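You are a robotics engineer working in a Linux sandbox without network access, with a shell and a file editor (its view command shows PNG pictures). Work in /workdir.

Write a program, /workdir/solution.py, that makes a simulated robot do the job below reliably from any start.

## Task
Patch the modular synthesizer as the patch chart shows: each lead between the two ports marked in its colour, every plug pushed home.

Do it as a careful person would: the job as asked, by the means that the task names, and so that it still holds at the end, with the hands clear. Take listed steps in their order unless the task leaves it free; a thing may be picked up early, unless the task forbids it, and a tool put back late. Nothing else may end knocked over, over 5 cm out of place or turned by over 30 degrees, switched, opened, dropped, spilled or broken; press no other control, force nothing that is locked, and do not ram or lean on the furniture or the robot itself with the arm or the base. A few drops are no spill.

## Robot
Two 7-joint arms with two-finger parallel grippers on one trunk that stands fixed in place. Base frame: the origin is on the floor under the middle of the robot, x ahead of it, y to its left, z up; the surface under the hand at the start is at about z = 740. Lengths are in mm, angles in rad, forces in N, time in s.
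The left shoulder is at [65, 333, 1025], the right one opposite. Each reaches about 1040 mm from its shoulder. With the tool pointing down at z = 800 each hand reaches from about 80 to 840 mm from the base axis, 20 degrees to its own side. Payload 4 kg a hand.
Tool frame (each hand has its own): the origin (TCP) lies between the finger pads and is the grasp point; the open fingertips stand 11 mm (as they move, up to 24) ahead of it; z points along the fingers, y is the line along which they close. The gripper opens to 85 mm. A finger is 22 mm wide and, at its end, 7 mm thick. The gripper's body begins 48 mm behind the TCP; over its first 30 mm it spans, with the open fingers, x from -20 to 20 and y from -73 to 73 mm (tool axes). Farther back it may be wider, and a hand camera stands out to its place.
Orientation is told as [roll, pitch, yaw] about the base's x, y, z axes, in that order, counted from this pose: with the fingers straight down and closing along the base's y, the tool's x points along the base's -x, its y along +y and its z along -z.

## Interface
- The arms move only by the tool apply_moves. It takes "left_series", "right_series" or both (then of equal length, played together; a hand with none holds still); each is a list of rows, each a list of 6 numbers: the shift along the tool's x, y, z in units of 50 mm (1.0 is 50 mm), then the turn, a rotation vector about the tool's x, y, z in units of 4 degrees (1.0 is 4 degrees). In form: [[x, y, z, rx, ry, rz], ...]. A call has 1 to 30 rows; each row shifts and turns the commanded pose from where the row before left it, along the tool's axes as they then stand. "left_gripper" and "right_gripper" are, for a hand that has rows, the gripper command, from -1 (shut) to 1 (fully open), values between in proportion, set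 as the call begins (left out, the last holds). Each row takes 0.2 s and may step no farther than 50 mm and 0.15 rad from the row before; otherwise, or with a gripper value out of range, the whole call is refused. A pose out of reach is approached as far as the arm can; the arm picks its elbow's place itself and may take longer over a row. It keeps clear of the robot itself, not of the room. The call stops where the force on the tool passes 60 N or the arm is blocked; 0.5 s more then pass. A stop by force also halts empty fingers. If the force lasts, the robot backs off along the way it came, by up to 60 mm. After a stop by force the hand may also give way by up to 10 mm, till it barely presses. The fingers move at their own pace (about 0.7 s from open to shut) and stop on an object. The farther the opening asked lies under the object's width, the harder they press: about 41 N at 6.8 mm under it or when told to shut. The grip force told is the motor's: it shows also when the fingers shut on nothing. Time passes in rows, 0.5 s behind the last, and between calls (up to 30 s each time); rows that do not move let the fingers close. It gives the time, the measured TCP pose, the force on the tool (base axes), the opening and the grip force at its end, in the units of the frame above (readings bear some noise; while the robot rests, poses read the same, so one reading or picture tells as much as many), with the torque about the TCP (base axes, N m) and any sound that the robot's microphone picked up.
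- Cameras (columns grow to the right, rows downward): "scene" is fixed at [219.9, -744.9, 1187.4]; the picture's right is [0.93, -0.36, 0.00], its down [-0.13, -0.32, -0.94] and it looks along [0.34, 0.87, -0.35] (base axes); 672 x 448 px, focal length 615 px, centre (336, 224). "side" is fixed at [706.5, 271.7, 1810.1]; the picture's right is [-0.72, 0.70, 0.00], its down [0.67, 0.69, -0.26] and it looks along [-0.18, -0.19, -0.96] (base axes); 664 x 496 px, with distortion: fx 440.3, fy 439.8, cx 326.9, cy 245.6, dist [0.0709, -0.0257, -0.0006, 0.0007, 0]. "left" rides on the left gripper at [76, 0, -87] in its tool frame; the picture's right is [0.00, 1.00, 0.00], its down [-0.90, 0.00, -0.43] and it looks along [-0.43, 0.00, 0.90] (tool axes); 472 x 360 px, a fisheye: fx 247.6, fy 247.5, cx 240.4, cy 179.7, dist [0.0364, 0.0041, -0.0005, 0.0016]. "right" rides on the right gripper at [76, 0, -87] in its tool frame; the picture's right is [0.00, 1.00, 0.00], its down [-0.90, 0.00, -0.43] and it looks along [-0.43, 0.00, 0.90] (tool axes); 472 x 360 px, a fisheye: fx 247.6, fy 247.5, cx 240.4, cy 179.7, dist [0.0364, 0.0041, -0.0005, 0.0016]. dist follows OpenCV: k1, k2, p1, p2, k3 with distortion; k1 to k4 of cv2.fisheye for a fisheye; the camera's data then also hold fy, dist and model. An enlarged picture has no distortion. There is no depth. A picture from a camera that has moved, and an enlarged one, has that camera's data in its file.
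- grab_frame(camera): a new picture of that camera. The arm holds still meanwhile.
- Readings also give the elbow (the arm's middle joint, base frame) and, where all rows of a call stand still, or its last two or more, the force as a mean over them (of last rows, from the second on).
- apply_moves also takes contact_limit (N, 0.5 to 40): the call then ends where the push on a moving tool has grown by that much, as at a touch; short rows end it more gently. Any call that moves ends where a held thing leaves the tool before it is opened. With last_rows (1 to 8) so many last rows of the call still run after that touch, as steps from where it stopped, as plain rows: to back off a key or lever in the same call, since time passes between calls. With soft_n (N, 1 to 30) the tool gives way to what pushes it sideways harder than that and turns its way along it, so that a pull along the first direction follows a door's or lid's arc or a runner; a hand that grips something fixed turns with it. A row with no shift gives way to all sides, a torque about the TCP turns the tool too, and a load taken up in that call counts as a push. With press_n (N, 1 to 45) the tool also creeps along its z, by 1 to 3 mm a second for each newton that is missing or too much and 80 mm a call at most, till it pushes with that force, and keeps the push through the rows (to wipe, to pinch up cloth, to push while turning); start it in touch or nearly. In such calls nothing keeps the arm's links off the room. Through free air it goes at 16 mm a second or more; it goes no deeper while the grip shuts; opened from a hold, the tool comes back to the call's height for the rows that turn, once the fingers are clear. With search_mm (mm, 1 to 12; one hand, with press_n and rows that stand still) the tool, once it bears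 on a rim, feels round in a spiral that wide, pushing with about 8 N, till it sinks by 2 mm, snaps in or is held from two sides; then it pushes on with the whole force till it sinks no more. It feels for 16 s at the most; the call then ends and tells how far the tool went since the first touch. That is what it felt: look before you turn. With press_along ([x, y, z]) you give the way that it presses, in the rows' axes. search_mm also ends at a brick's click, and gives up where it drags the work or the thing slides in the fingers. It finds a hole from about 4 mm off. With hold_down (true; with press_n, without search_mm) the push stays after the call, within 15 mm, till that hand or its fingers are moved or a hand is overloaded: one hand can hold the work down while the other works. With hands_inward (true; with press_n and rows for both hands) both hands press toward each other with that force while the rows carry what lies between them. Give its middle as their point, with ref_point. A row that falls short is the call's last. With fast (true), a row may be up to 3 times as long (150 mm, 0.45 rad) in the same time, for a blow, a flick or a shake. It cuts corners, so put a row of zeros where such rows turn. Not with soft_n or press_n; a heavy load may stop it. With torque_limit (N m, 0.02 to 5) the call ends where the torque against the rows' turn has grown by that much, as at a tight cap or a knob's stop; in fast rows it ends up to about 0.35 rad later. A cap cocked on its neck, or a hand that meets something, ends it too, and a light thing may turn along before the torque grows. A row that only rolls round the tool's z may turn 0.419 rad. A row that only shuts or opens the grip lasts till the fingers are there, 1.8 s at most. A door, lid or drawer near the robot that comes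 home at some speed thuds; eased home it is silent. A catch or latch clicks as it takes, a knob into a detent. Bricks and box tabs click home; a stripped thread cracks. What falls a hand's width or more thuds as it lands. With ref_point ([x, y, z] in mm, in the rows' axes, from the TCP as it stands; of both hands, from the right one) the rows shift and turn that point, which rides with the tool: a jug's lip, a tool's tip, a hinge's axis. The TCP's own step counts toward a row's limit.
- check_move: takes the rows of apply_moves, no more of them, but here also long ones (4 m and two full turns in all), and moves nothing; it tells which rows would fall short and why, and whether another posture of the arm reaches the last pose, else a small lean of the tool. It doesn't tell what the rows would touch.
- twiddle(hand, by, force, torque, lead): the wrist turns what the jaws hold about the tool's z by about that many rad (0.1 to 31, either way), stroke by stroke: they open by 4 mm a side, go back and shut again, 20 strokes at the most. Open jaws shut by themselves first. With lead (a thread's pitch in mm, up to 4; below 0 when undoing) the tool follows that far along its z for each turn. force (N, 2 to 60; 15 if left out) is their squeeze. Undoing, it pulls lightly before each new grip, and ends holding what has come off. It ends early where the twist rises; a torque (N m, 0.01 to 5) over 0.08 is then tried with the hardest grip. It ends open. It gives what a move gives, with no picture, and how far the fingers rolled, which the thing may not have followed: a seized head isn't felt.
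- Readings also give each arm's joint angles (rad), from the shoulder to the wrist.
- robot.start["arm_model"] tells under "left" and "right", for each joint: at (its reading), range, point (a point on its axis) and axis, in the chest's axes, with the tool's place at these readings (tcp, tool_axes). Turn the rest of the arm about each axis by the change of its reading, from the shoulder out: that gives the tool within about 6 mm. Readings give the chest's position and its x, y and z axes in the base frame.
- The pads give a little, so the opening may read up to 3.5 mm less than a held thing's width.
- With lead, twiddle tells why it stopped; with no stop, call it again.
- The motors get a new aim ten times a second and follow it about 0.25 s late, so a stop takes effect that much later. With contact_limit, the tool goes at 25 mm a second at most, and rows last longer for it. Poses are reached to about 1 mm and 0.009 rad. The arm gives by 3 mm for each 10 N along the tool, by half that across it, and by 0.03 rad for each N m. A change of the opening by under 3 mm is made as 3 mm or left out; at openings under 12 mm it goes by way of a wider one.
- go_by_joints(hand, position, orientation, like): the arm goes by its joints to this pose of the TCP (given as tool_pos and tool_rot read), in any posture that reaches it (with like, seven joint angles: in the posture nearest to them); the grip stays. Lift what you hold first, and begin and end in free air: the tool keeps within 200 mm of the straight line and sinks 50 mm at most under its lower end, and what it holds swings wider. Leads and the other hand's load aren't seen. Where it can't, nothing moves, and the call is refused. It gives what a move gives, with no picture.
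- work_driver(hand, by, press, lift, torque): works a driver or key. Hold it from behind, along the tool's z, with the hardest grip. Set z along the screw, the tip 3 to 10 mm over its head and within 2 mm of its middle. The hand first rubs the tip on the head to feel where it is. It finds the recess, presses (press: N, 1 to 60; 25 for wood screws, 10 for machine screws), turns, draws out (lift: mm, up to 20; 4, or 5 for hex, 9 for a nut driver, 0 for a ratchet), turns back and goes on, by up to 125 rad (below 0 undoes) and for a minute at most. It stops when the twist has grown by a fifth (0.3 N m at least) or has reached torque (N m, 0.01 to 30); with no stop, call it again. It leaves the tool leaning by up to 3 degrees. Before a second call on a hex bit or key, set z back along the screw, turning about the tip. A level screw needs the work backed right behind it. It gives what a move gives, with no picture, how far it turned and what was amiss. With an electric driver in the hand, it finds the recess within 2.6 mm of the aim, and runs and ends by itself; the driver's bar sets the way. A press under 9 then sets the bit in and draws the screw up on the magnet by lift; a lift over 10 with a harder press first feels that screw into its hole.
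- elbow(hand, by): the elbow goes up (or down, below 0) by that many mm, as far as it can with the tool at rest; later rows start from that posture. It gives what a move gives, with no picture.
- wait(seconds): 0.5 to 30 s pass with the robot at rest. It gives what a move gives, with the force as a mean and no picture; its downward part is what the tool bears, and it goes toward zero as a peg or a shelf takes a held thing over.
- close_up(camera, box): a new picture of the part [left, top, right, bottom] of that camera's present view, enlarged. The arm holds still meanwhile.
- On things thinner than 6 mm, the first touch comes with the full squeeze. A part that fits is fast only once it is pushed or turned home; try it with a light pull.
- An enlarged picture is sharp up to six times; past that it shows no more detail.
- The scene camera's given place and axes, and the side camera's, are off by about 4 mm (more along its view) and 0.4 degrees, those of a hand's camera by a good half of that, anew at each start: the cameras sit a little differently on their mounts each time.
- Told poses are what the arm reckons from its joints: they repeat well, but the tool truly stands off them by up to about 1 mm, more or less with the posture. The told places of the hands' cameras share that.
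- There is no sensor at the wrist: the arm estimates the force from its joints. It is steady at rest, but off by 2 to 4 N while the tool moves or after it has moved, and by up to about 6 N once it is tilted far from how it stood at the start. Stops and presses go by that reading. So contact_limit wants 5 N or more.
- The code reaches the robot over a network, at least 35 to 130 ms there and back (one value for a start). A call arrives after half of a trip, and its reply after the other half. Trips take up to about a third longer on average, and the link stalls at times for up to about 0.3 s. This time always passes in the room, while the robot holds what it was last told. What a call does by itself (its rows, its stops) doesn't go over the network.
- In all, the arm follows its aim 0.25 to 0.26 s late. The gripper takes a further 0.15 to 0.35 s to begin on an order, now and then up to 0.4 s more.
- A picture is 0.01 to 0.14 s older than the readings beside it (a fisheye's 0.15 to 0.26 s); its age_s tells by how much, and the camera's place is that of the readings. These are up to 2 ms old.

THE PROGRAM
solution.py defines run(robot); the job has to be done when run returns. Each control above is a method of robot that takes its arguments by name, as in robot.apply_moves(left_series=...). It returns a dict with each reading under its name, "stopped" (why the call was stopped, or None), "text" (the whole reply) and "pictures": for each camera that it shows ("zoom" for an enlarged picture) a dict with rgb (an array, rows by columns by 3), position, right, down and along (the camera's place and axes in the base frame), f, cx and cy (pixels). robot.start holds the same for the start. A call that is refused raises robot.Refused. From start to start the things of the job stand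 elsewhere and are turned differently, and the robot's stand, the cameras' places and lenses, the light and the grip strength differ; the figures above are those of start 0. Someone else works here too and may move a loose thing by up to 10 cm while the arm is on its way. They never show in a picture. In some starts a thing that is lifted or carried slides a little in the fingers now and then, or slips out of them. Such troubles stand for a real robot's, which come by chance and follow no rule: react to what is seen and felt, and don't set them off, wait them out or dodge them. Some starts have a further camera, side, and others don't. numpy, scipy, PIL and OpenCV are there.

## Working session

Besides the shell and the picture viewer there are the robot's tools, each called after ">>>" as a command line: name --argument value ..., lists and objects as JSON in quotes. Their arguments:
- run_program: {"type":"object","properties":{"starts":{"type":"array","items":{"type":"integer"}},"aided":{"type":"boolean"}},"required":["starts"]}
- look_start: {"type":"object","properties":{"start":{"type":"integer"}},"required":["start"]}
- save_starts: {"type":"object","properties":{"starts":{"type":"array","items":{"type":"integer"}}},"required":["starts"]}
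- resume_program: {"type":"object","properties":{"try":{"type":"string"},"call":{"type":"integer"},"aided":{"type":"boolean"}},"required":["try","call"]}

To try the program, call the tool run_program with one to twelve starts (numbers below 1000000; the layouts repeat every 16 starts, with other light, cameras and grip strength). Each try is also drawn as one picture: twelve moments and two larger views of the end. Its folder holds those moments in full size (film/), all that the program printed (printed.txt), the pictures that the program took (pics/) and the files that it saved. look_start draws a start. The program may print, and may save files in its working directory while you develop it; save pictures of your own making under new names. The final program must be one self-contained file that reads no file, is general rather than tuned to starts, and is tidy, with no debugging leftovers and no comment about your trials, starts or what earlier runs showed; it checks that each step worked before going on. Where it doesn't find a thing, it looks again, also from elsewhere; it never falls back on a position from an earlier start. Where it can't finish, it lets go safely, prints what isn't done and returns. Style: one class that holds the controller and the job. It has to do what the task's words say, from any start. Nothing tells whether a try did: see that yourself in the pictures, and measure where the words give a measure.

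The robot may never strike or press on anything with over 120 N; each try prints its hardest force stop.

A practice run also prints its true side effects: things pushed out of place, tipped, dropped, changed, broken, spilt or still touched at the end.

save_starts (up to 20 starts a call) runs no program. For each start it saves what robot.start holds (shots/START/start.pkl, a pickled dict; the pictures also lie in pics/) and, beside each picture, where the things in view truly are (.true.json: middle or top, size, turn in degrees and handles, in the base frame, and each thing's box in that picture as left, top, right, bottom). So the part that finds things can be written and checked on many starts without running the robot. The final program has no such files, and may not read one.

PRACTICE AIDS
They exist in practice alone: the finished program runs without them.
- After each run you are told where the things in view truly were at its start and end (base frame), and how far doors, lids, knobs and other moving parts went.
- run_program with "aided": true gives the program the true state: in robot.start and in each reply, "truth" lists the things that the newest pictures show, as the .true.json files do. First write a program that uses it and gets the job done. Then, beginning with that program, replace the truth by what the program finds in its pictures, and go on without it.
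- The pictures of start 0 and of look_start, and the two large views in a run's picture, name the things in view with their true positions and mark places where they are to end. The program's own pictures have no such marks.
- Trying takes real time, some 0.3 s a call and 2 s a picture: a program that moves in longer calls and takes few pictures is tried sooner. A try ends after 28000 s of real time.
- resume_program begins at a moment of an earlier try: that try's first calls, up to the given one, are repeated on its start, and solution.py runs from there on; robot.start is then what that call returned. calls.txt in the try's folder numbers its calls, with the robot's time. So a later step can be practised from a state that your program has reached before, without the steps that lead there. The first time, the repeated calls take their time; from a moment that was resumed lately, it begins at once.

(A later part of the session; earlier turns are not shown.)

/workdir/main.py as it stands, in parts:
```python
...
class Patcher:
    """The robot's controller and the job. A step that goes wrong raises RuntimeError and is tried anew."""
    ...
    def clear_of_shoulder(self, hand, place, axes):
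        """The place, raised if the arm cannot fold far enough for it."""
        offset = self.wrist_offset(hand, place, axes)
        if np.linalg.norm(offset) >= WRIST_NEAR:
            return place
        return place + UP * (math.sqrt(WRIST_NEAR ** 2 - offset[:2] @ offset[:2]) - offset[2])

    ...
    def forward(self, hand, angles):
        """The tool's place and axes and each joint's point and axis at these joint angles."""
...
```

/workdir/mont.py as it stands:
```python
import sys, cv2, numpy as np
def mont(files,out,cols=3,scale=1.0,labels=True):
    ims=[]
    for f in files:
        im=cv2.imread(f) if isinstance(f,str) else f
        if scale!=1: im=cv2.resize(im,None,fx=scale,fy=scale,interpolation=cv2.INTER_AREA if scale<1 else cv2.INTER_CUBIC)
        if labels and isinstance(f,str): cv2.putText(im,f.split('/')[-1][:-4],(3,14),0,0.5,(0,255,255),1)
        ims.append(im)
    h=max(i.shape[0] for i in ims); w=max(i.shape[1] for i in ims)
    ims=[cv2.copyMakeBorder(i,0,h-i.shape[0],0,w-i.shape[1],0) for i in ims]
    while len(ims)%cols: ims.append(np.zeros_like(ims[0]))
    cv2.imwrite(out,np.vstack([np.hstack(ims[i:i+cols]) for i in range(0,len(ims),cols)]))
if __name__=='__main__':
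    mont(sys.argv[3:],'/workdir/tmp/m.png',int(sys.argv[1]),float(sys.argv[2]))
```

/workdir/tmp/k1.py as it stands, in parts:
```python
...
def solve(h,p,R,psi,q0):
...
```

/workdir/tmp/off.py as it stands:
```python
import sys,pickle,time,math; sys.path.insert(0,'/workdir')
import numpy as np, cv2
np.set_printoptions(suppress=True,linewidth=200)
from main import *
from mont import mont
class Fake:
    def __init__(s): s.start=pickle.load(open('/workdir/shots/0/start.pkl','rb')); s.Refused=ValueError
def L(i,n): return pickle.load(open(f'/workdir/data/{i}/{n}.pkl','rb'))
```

```bash
cd /workdir && for s in 0 9 6 11; do echo == $s; grep -o "^[0-9]* t[0-9]* .*hardest press of base, trunk or arm so far: [0-9]* N" runs/022_start$s/log.txt | awk '{k=$(NF-1); if(k!=p){print substr($0,1,200), k; p=k}}'; done; cat > tmp/k2.py <<'EOF'
from off import *
import re
P=Patcher(Fake())
def follow(h,q,p,R,n=20):
    p0,Ra,_,_=P.forward(h,q); w=Rotation.from_matrix(Ra.T@R).as_rotvec(); q=np.array(q,float); ey=[]
    for i in range(1,n+1):
        Ri=Ra@cv2.Rodrigues(w*i/n)[0]; pi=P.clear_of_shoulder(h,p0+(p-p0)*i/n,Ri) if i<n else p
        for k in range(2):
            x,Q,pts,Ax=P.forward(h,q); e=np.r_[(pi-x)/300,Rotation.from_matrix(Ri@Q.T).as_rotvec()]
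            J=np.vstack([np.cross(Ax,x-pts).T/300,Ax.T]); q+=J.T@np.linalg.solve(J@J.T+1e-4*np.eye(6),e)
        ey.append(pts[3][1])
    return q,P.forward(h,q)[2][3],max(ey)
for s in (0,11):
    last={}
    for l in open(f'/workdir/runs/022_start{s}/log.txt'):
        for m in re.finditer(r'\|([lr]) n(\d+) \[([^]]*)\] w\S+ F\[[^]]*\] q\[([^]]*)\] el\[([^]]*)\]',l):
            h={'l':'left','r':'right'}[m[1]]; q=np.array(m[4].split(),float); el=np.array(m[5].split(),float)
            if h in last and int(m[2])>0 and h=='left' and abs(q-last[h]).max()>0.7:
                p,R,pts,_=P.forward(h,q); q2,e2,mx=follow(h,last[h],p,R)
                print(s,l.split()[0],last[h],'->',q,'pred',q2.round(1),'el',pts[3].round(),'pred',e2.round(),'max',round(mx))
            last[h]=q
EOF
cd tmp; python3 k2.py | sed 's/  */ /g' | head -60
```

```text
== 0
307 t635 apply |l n9 [ 460.2  165.1 1009.7] w39.6 F[ 2. -4. -1.] q[ 1.8 -0.2  1.3  2.3  0.7  0.2 -0.3] el[  89.  424. 1434.] the left upper arm leant on something, up to 82 N / hardest press of base,  82
== 9
== 6
== 11
185 t388 apply |l n16 [ 449.6  319.8 1074.3] w39.7 F[ 1. -0.  0.] q[-1.   0.3 -1.   1.6 -0.   1.3  1.4] el[ 124.  436. 1427.] the left upper arm leant on something, up to 36 N / hardest press of base, 34
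186 t390 apply |r n5 [533.6  55.  893.7] w8.7 F[-1. -1.  2.] q[ 1.5  0.8  0.8  2.1 -0.3 -0.3 -0.4] el[  99.  -33. 1321.] the left upper arm leant on something, up to 43 N / hardest press of base, trun 43
394 t831 apply |l n12 [447.8  68.4 961.1] w8.7 F[-1. -2. -2.] q[-0.5  0.5 -1.   2.4  0.6 -0.4  0.1] el[ 217.  429. 1402.] MARGIN j4 0.13 |r n12 [450.3 -75.7 955.1] w8.7 F[-0. -0.  3.] q[ 0.4  0.3  0.3 86
0 7 [ 0.5 0.2 0.8 2.3 2. -1.2 -0.8] -> [ 0.8 0. 0.8 2.3 2.1 -0.5 -1.6] pred [ 0.7 0. 0.7 2.3 2.1 -0.5 -1.6] el [ 68. 332. 1446.] pred [ 68. 332. 1446.] max 332
0 9 [ 0.8 0. 0.8 2.3 2.1 -0.5 -1.6] -> [ 1.2 0.1 0.9 2.2 2.5 -0.3 -2.4] pred [ 1.1 0.1 0.7 2.2 2.6 -0.3 -2.5] el [ 84. 289. 1443.] pred [ 87. 296. 1444.] max 331
0 12 [ 1.2 0.1 0.9 2.2 2.5 -0.3 -2.4] -> [ 0.6 0.2 0.8 2.5 1. -0.9 -0.6] pred [ 0.7 0.2 0.9 2.5 1. -0.9 -0.6] el [ 137. 286. 1436.] pred [ 138. 278. 1435.] max 313
0 41 [ 0.5 0.7 0.8 1.9 2.5 -0.8 1.7] -> [ 0.7 0.3 1. 1.3 2.8 -1.7 1.4] pred [ 0.7 0.3 1. 1.3 2.8 -1.7 1.4] el [ 164. 253. 1425.] pred [ 164. 255. 1426.] max 255
0 53 [ 1.3 0.3 1. 1.2 2.8 -1.8 -1.9] -> [ 0.7 0.2 0.8 2. 2.2 -1.3 -1. ] pred [ 0.9 0.2 1. 2. 2.2 -1.4 -1. ] el [ 132. 279. 1436.] pred [ 135. 254. 1432.] max 283
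0 54 [ 0.7 0.2 0.8 2. 2.2 -1.3 -1. ] -> [ 0.4 0.8 0.5 2.2 1.5 -1.4 -0.2] pred [ 0.4 0.8 0.6 2.2 1.5 -1.4 -0.2] el [ 342. 217. 1316.] pred [ 342. 205. 1311.] max 274
0 75 [ 0.6 0.5 0.8 2.5 0.7 -0.8 -0.6] -> [ 0.5 0.2 0.9 1.6 2.6 -1.4 -1.3] pred [ 0.4 0.2 0.8 1.6 2.6 -1.4 -1.3] el [ 141. 295. 1436.] pred [ 138. 305. 1438.] max 311
0 122 [ 0.2 0.2 0.2 2. 2.1 -1.2 -1.1] -> [ 0.4 0.3 0.3 2.4 1.1 -0.8 -0.5] pred [ 0.3 0.3 0.2 2.4 1.1 -0.8 -0.5] el [ 178. 286. 1426.] pred [ 180. 298. 1427.] max 319
0 131 [ 0.4 0.1 0.4 2.5 0.7 -0.5 -0.5] -> [ 0.1 0.2 0.4 1.6 2.8 -1.4 -1.4] pred [ 0.2 0.2 0.5 1.6 2.8 -1.4 -1.4] el [ 146. 327. 1437.] pred [ 148. 323. 1436.] max 333
0 153 [ 0.3 0.9 0.6 1.5 2.6 -1. 1.9] -> [ 0.2 0.6 0.7 0.7 2.7 -1.9 1.7] pred [ 0.2 0.6 0.7 0.7 2.7 -1.9 1.7] el [ 298. 289. 1370.] pred [ 298. 288. 1370.] max 288
0 165 [ 1.3 0.3 1. 1.2 2.9 -1.8 -1.9] -> [ 0.7 0.2 0.8 2. 2.2 -1.3 -1. ] pred [ 0.9 0.2 1. 2. 2.2 -1.4 -1. ] el [ 132. 279. 1436.] pred [ 134. 256. 1432.] max 286
0 166 [ 0.7 0.2 0.8 2. 2.2 -1.3 -1. ] -> [ 0.4 0.8 0.5 2.2 1.5 -1.4 -0.2] pred [ 0.4 0.8 0.6 2.2 1.5 -1.4 -0.2] el [ 342. 217. 1316.] pred [ 342. 205. 1311.] max 274
0 179 [ 0.7 0.3 0.7 2.4 1.2 -0.9 -0.6] -> [ 1.5 0.3 1.2 2.5 0.1 -0.4 -0.4] pred [ 1.4 0.2 1. 2.5 -0.2 -0.4 -0.1] el [ 79. 201. 1425.] pred [ 90. 230. 1433.] max 286
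0 187 [ 1.4 0.3 1.1 2.5 0.1 -0.4 -0.4] -> [ 0.5 0.2 0.8 1.6 2.7 -1.4 -1.3] pred [ 0.5 0.2 0.8 1.6 2.7 -1.4 -1.3] el [ 141. 294. 1436.] pred [ 141. 295. 1436.] max 336
0 232 [ 0.3 0.2 0.2 2. 2. -1.2 -1. ] -> [ 0.4 0.3 0.3 2.4 1.1 -0.8 -0.5] pred [ 0.4 0.3 0.2 2.4 1.1 -0.8 -0.5] el [ 178. 286. 1426.] pred [ 179. 292. 1427.] max 312
0 233 [ 0.4 0.3 0.3 2.4 1.1 -0.8 -0.5] -> [ 1.2 0.4 0.6 2.5 -0.1 -0.6 -0.3] pred [ 1.1 0.4 0.4 2.5 -0.2 -0.6 -0.2] el [ 127. 177. 1411.] pred [ 141. 195. 1415.] max 284
0 241 [ 1.1 0.4 0.6 2.5 -0.1 -0.6 -0.2] -> [ 0.2 0.2 0.5 1.6 2.7 -1.4 -1.3] pred [ 0.1 0.2 0.3 1.6 2.7 -1.4 -1.3] el [ 146. 319. 1437.] pred [ 143. 330. 1437.] max 330
0 261 [ 0.3 0.9 0.5 1.3 2.7 -1.1 1.9] -> [ 0.2 0.7 0.6 0.5 2.7 -1.9 1.7] pred [ 0.2 0.7 0.6 0.5 2.7 -1.9 1.7] el [ 330. 282. 1344.] pred [ 329. 284. 1345.] max 284
0 262 [ 0.2 0.7 0.6 0.5 2.7 -1.9 1.7] -> [ 0.7 0.1 0.7 1.4 3.1 -1.6 1.6] pred [ 0.6 0.1 0.6 1.4 3.1 -1.6 1.6] el [ 100. 306. 1443.] pred [ 100. 308. 1443.] max 308
0 273 [ 1.3 0.3 1. 1.2 2.8 -1.8 -1.9] -> [ 0.7 0.2 0.8 2. 2.2 -1.3 -1. ] pred [ 0.9 0.2 1. 2. 2.2 -1.4 -1. ] el [ 132. 279. 1436.] pred [ 135. 254. 1432.] max 283
0 274 [ 0.7 0.2 0.8 2. 2.2 -1.3 -1. ] -> [ 0.5 0.8 0.5 2.2 1.5 -1.4 -0.2] pred [ 0.5 0.8 0.5 2.2 1.5 -1.4 -0.2] el [ 330. 190. 1316.] pred [ 329. 185. 1314.] max 274
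0 287 [ 0.7 0.3 0.7 2.4 1.2 -0.9 -0.6] -> [ 1.7 0.2 1.2 2.5 -0.1 -0.3 -0.2] pred [ 1.5 0.2 1. 2.5 -0.4 -0.3 0.1] el [ 58. 240. 1436.] pred [ 72. 262. 1440.] max 296
0 295 [ 1.6 0.2 1.1 2.5 -0.2 -0.4 -0.1] -> [ 1.7 -0.3 1.3 2.3 0.8 0.2 -0.3] pred [ 1.6 -0.2 1.3 2.3 0.2 0.1 0.2] el [ 85. 446. 1429.] pred [ 72. 417. 1437.] max 417
0 348 [ 0.3 0.2 0.2 2. 2. -1.2 -1.1] -> [ 0.4 0.3 0.3 2.4 1.1 -0.8 -0.5] pred [ 0.4 0.3 0.2 2.4 1.1 -0.8 -0.5] el [ 178. 286. 1426.] pred [ 179. 292. 1427.] max 312
0 349 [ 0.4 0.3 0.3 2.4 1.1 -0.8 -0.5] -> [ 1. 0.2 0.7 2.5 0.1 -0.4 -0.2] pred [ 0.9 0.2 0.5 2.5 -0. -0.4 -0.1] el [ 113. 260. 1436.] pred [ 118. 273. 1438.] max 299
0 357 [ 1. 0.2 0.6 2.5 0.1 -0.5 -0.2] -> [ 0.2 0.2 0.5 1.6 2.7 -1.4 -1.4] pred [ 0.3 0.2 0.6 1.6 2.7 -1.4 -1.4] el [ 146. 319. 1437.] pred [ 148. 313. 1436.] max 331
0 378 [ 0.1 0.7 0.6 0.6 2.7 -1.6 1.6] -> [ 0.7 0.1 0.8 1.4 3.1 -1.6 1.4] pred [ 0.6 0.1 0.6 1.4 3.1 -1.6 1.4] el [ 100. 306. 1443.] pred [ 100. 312. 1443.] max 312
0 389 [ 1.3 0.3 1. 1.2 2.8 -1.8 -1.9] -> [ 0.7 0.2 0.8 2. 2.2 -1.3 -1. ] pred [ 0.9 0.2 1. 2. 2.2 -1.4 -1. ] el [ 132. 279. 1436.] pred [ 135. 254. 1432.] max 283
0 390 [ 0.7 0.2 0.8 2. 2.2 -1.3 -1. ] -> [ 0.4 0.8 0.5 2.2 1.5 -1.4 -0.2] pred [ 0.4 0.8 0.6 2.2 1.5 -1.4 -0.2] el [ 342. 217. 1316.] pred [ 342. 205. 1311.] max 274
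0 403 [ 0.7 0.4 0.7 2.4 1.2 -0.9 -0.6] -> [ 1.7 0.7 0.9 2.4 -0.5 -0.4 -0.5] pred [ 1.7 0.7 1. 2.4 -0.4 -0.4 -0.6] el [ 32. 56. 1343.] pred [ 23. 50. 1337.] max 230
0 411 [ 1.7 0.7 0.9 2.4 -0.5 -0.4 -0.4] -> [ 0.1 0.2 0.4 1.6 2.8 -1.4 -1.4] pred [-1.1 0.8 -1.7 1.6 0.6 1.5 0.8] el [ 146. 327. 1437.] pred [ 180. 588. 1335.] max 588
11 7 [ 0.5 0.2 0.8 2.3 2. -1.1 -0.8] -> [ 0.7 0. 0.7 2.3 2.1 -0.5 -1.6] pred [ 0.7 -0. 0.7 2.3 2.1 -0.5 -1.6] el [ 68. 333. 1446.] pred [ 68. 333. 1446.] max 333
11 12 [ 1.2 0.1 0.9 2.2 2.5 -0.4 -2.3] -> [ 0.5 0.2 0.7 2.5 1. -0.9 -0.6] pred [ 0.7 0.2 1. 2.5 1. -1. -0.7] el [ 140. 294. 1436.] pred [ 145. 268. 1432.] max 312
11 41 [ 0.8 0.6 1. 2.2 2.3 -0.7 2.2] -> [ 1.4 0.2 1.5 1.5 3. -1.6 1.6] pred [ 1.4 0.2 1.6 1.5 3. -1.6 1.7] el [ 86. 243. 1436.] pred [ 88. 228. 1432.] max 228
11 53 [ 1.3 0.3 1. 1.2 2.8 -1.8 -1.9] -> [ 0.7 0.2 0.8 2. 2.2 -1.2 -1. ] pred [ 0.9 0.2 1. 2. 2.2 -1.3 -1. ] el [ 132. 279. 1436.] pred [ 135. 254. 1432.] max 281
11 54 [ 0.7 0.2 0.8 2. 2.2 -1.2 -1. ] -> [ 0.4 0.8 0.5 2.2 1.5 -1.4 -0.2] pred [ 0.4 0.8 0.5 2.2 1.5 -1.4 -0.2] el [ 342. 217. 1316.] pred [ 342. 210. 1313.] max 274
11 67 [ 0.7 0.3 0.7 2.4 1.2 -0.9 -0.6] -> [ 1.3 0.3 1.1 2.5 0. -0.4 -0.3] pred [ 1.2 0.3 1. 2.5 -0.1 -0.4 -0.2] el [ 103. 207. 1425.] pred [ 107. 222. 1429.] max 295
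11 75 [ 1.3 0.2 1. 2.5 -0. -0.4 -0.2] -> [ 0.4 0.2 0.8 1.7 2.7 -1.4 -1.3] pred [ 0.5 0.2 0.9 1.7 2.7 -1.4 -1.3] el [ 144. 303. 1436.] pred [ 149. 290. 1434.] max 343
11 122 [ 0.2 0.2 0.2 2. 2.1 -1.2 -1.1] -> [ 0.4 0.3 0.3 2.4 1.1 -0.8 -0.5] pred [ 0.3 0.3 0.2 2.4 1.1 -0.8 -0.5] el [ 178. 286. 1426.] pred [ 180. 298. 1427.] max 319
11 123 [ 0.4 0.3 0.3 2.4 1.1 -0.8 -0.5] -> [ 0.9 0.2 0.2 2.5 -1.2 -0.6 0.5] pred [ 0.9 0.2 0.2 2.5 -1.2 -0.6 0.5] el [ 117. 267. 1437.] pred [ 118. 268. 1437.] max 335
11 131 [ 0.9 0.2 0.2 2.5 -1.1 -0.6 0.5] -> [ 0.2 0.2 0.6 1.6 -0.4 1.4 1.8] pred [ 0. 0.2 0.4 1.6 -0.4 1.4 1.8] el [ 147. 319. 1437.] pred [ 142. 332. 1438.] max 344
11 151 [ 0.4 0.8 0.6 1.7 2.6 -0.9 2.1] -> [ 0.4 0.5 0.7 1. 2.8 -1.8 1.9] pred [ 0.4 0.5 0.7 1. 2.8 -1.8 1.9] el [ 252. 257. 1392.] pred [ 252. 254. 1391.] max 254
11 163 [ 1.3 0.3 1. 1.2 2.8 -1.8 -1.9] -> [ 0.7 0.2 0.8 2. 2.2 -1.3 -1. ] pred [ 0.9 0.2 1. 2. 2.2 -1.4 -1. ] el [ 132. 279. 1436.] pred [ 135. 254. 1432.] max 283
11 164 [ 0.7 0.2 0.8 2. 2.2 -1.3 -1. ] -> [ 0.5 0.8 0.5 2.2 1.5 -1.4 -0.2] pred [ 0.5 0.8 0.5 2.2 1.5 -1.4 -0.2] el [ 330. 190. 1316.] pred [ 329. 185. 1314.] max 274
11 177 [ 0.7 0.3 0.7 2.4 1.2 -0.9 -0.6] -> [ 1.5 0.7 1. 2.5 -0.4 -0.5 -0.6] pred [ 1.3 0.6 0.7 2.5 -0.7 -0.6 -0.3] el [ 88. 56. 1343.] pred [ 125. 101. 1372.] max 303
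11 185 [ 1.5 0.7 0.9 2.5 -0.4 -0.4 -0.5] -> [-1. 0.3 -1. 1.6 -0. 1.3 1.4] pred [-1.2 0.7 -1.6 1.6 0.5 1.4 0.9] el [ 117. 435. 1428.] pred [ 148. 566. 1363.] max 566
11 230 [ 0.3 0.2 0.2 2. 2.1 -1.2 -1.1] -> [ 0.4 0.3 0.3 2.4 1.1 -0.8 -0.5] pred [ 0.3 0.3 0.2 2.4 1.1 -0.8 -0.5] el [ 178. 286. 1426.] pred [ 179. 294. 1427.] max 312
11 231 [ 0.4 0.3 0.3 2.4 1.1 -0.8 -0.5] -> [ 1.4 0.7 0.8 2.4 -0.5 -0.5 -0.3] pred [ 1.3 0.6 0.6 2.4 -0.7 -0.6 -0.1] el [ 114. 61. 1344.] pred [ 142. 90. 1361.] max 282
11 239 [ 1.4 0.7 0.8 2.4 -0.6 -0.5 -0.3] -> [-0.9 0.3 -1.3 2.3 0.9 0.2 -0.4] pred [ 0.4 0.1 0.3 2.3 2.1 -0.3 -1.7] el [ 126. 429. 1429.] pred [ 91. 321. 1444.] max 347
11 260 [ 0.2 0.9 0.5 1.3 2.7 -1. 2. ] -> [ 0.2 0.7 0.6 0.6 2.7 -1.9 1.8] pred [ 0.2 0.7 0.5 0.6 2.7 -1.9 1.8] el [ 330. 282. 1344.] pred [ 328. 287. 1346.] max 287
11 261 [ 0.2 0.7 0.6 0.6 2.7 -1.9 1.8] -> [ 0.7 0.1 0.7 1.4 3.1 -1.6 1.6] pred [ 0.7 0.1 0.7 1.4 3.1 -1.6 1.6] el [ 100. 306. 1443.] pred [ 100. 308. 1443.] max 308
11 272 [ 1.3 0.3 1. 1.2 2.8 -1.8 -1.9] -> [ 0.7 0.2 0.8 2. 2.2 -1.2 -1. ] pred [ 0.9 0.2 1. 2. 2.2 -1.3 -1. ] el [ 132. 279. 1436.] pred [ 135. 254. 1432.] max 281
11 273 [ 0.7 0.2 0.8 2. 2.2 -1.2 -1. ] -> [ 0.4 0.8 0.5 2.2 1.5 -1.4 -0.2] pred [ 0.4 0.8 0.5 2.2 1.5 -1.4 -0.2] el [ 342. 217. 1316.] pred [ 342. 210. 1313.] max 274
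11 286 [ 0.7 0.3 0.7 2.4 1.2 -0.9 -0.6] -> [ 1.7 0.7 1. 2.4 -0.4 -0.4 -0.6] pred [ 1.6 0.7 0.9 2.4 -0.5 -0.4 -0.4] el [ 33. 56. 1343.] pred [ 48. 69. 1355.] max 256
11 294 [ 1.7 0.7 1. 2.4 -0.4 -0.4 -0.5] -> [ 0.2 0.2 0.6 1.6 2.7 -1.4 -1.3] pred [ 0.2 0.2 0.5 1.6 2.7 -1.4 -1.3] el [ 147. 319. 1437.] pred [ 145. 323. 1437.] max 334
11 339 [ 0.3 0.2 0.2 2. 2.1 -1.2 -1. ] -> [ 0.4 0.3 0.3 2.4 1.1 -0.8 -0.5] pred [ 0.3 0.3 0.2 2.4 1.1 -0.8 -0.5] el [ 178. 286. 1426.] pred [ 179. 293. 1427.] max 312
11 340 [ 0.4 0.3 0.3 2.4 1.1 -0.8 -0.5] -> [ 1.3 0.6 0.7 2.5 -0.4 -0.6 -0.4] pred [ 1.1 0.5 0.4 2.5 -0.6 -0.7 -0.2] el [ 131. 100. 1370.] pred [ 162. 134. 1383.] max 291
11 348 [ 1.3 0.6 0.7 2.5 -0.4 -0.6 -0.3] -> [ 0. 0.2 0.3 1.6 2.8 -1.4 -1.4] pred [-0.2 0.2 0. 1.6 2.9 -1.4 -1.5] el [ 145. 336. 1437.] pred [ 141. 354. 1437.] max 355
11 369 [ 0.2 0.8 0.7 0.5 2.6 -1.3 1.9] -> [ 0.7 0.1 0.7 1.4 3.1 -1.6 1.8] pred [ 0.8 0.1 0.8 1.4 3.1 -1.6 1.8] el [ 100. 306. 1443.] pred [ 100. 303. 1443.] max 303
11 380 [ 1.3 0.3 1. 1.2 2.8 -1.8 -1.9] -> [ 0.7 0.2 0.8 2. 2.2 -1.3 -1. ] pred [ 0.9 0.2 1. 2. 2.2 -1.4 -1. ] el [ 132. 279. 1436.] pred [ 135. 254. 1432.] max 283
```

```bash
cd /workdir && grep -A16 "STEP orange" runs/022_start6/log.txt | sed 's/stopped in.*//; s/  */ /g' | cut -c1-200 | head -20; grep -B3 -A3 "off \[-1.5 -0.9 -6.3" runs/022_start6/log.txt | sed 's/  */ /g' | cut -c1-260; cat > view.py <<'EOF'
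import sys,pickle,cv2,numpy as np,glob
from mont import mont
def load(run,n):
    o=pickle.load(open(f'/workdir/runs/{run}/p{int(n):04d}.pkl','rb')); o['pic']['rgb']=cv2.imdecode(o['pic']['rgb'],1); return o
if __name__=='__main__':
    ims=[]
    for a in sys.argv[3:]:
        run,ns=a.split(':')
        for n in ns.split(','):
            im=load(run,n)['pic']['rgb'][:,:,::-1].copy(); cv2.putText(im,f'{run[-7:]} {n}',(3,14),0,0.5,(0,255,255),1); ims.append(im)
    mont(ims,'/workdir/tmp/m.png',int(sys.argv[1]),float(sys.argv[2]))
EOF
ls runs/022_start6/*.pkl | tail -14 | tr '\n' ' '
```

```text
## STEP orange {'left': None, 'right': None}
252 t507 go_by |l n0 [ 777.4 230.3 1029.7] w39.6 F[-1. -1. 2.] q[ 0.3 0.9 0.5 0.6 2.7 -1.5 1.5] el[ 384. 247. 1281.] 
253 t509 apply |l n6 [776.6 229.9 867.4] w20.8 F[-1. 0. 1.] q[ 0.3 1.1 0.5 0.6 2.6 -1.4 1.5] el[ 430. 235. 1200.] 
254 close_up {'camera': 'left', 'box': [140, 64, 320, 223]}
## lying orange 60 0.90 [777.9 227.8 743.8] err [ 2. 0.3 -0.2] tilt 90; 0.90 [817.8 230.4 743.8] err [ 1.9 -0.1 -0.2] tilt 90;
255 t512 apply |l n6 [777. 227.6 774.9] w20.8 F[-1. 0. 0.] q[ 0.2 1.3 0.5 0.5 2.6 -1.4 1.5] el[ 456. 237. 1133.] 
256 t513 apply |l n12 [777.1 227.3 773.2] w20.8 F[-0. -1. 1.] q[ 0.2 1.3 0.5 0.5 2.6 -1.4 1.5] el[ 456. 237. 1132.] 
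257 t515 apply |l n12 [776.9 227.4 773.3] w20.8 F[-1. -1. 1.] q[ 0.2 1.3 0.5 0.5 2.6 -1.4 1.5] el[ 456. 237. 1131.] 
258 t516 apply |l n2 [776.6 227.1 774.8] w20.8 F[-1. -1. -0.] q[ 0.2 1.3 0.5 0.5 2.6 -1.4 1.5] el[ 455. 236. 1134.] 
259 t518 apply |l n1 [776.6 227.2 775.1] w0.0 F[-1. -1. -0.] q[ 0.2 1.3 0.5 0.5 2.6 -1.4 1.5] el[ 455. 236. 1134.] 
260 t519 apply |l n1 [776.7 227.2 775.1] w20.8 F[-1. -1. -1.] q[ 0.2 1.3 0.5 0.5 2.6 -1.4 1.5] el[ 455. 236. 1134.] 
## TROUBLE the orange plug was missed on the table
261 t520 apply |l n3 [777.2 228.4 816. ] w20.8 F[-0. -1. 0.] q[ 0.2 1.3 0.6 0.4 2.6 -1.5 1.5] el[ 453. 241. 1148.] 
262 t523 apply |l n12 [ 774.4 230.2 1029.4] w20.8 F[ 0. -1. 0.] q[ 0.3 0.9 0.6 0.6 2.6 -1.4 1.5] el[ 377. 236. 1285.] 
## STEP orange {'left': None, 'right': None}
263 t532 go_by |l n0 [ 629.6 359.3 1020.1] w20.8 F[-1. -1. 1.] q[ 0.3 0.7 0.7 1. 2.7 -1.5 -1.3] el[ 328. 267. 1343.] 
264 grab_frame {'camera': 'left'}
## lying orange 290 0.80 [819.1 232.5 743.8] err [ 3.1 2. -0.2] tilt 90; 0.75 [778.5 237.6 743.8] err [ 2.6 10.1 -0.2] tilt 90;
265 close_up {'camera': 'left', 'box': [63, 0, 172, 106]}
## lying orange 60 0.97 [818.4 232.7 743.8] err [ 2.5 2.2 -0.2] tilt 90; 0.87 [778.6 229.3 743.8] err [ 2.7 1.8 -0.2] tilt 90;
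181 t351 apply |l n9 [638. 176.8 842. ] w8.8 F[-1. 1. 1.] q[ 1. 0.9 0.7 2.2 0. -0.5 -0.7] el[ 253. 68. 1292.] 
182 t355 apply |l n5 [635.8 176.5 813. ] w8.8 F[0. 1. 2.] q[ 1. 1. 0.7 2.2 -0.1 -0.7 -0.7] el[ 265. 37. 1247.] the left tool went since the first touch: [-1.2, -0.4, -14.6] / heard: snap / stopped in row 5 (left hand): it sank and bears again, or is held from 
183 t356 wait 
## press 30 0.0 off [-1.5 -0.9 -6.3] rot [ 0.2 -2.2 0.5]
184 t358 apply |l n1 [635.6 176.4 813. ] w19.6 F[-1. 1. 2.] q[ 1. 1. 0.7 2.2 -0.1 -0.7 -0.7] el[ 264. 36. 1246.] 
185 t359 apply |l n3 [612.2 176.9 849.3] w19.6 F[-1. 1. 1.] q[ 1. 0.9 0.8 2.2 -0. -0.6 -0.7] el[ 237. 62. 1297.] 
186 t360 apply |l n5 [567.6 176.5 894.3] w19.6 F[-2. 0. 1.] q[ 1.2 0.7 0.9 2.3 -0.1 -0.5 -0.6] el[ 177. 82. 1344.] 
runs/022_start6/p0227.pkl runs/022_start6/p0229.pkl runs/022_start6/p0234.pkl runs/022_start6/p0243.pkl runs/022_start6/p0254.pkl runs/022_start6/p0264.pkl runs/022_start6/p0265.pkl runs/022_start6/p0268.pkl runs/022_start6/p0278.pkl runs/022_start6/p0279.pkl runs/022_start6/p0282.pkl runs/022_start6/p0291.pkl runs/022_start6/p0292.pkl runs/022_start6/p0295.pkl 
```

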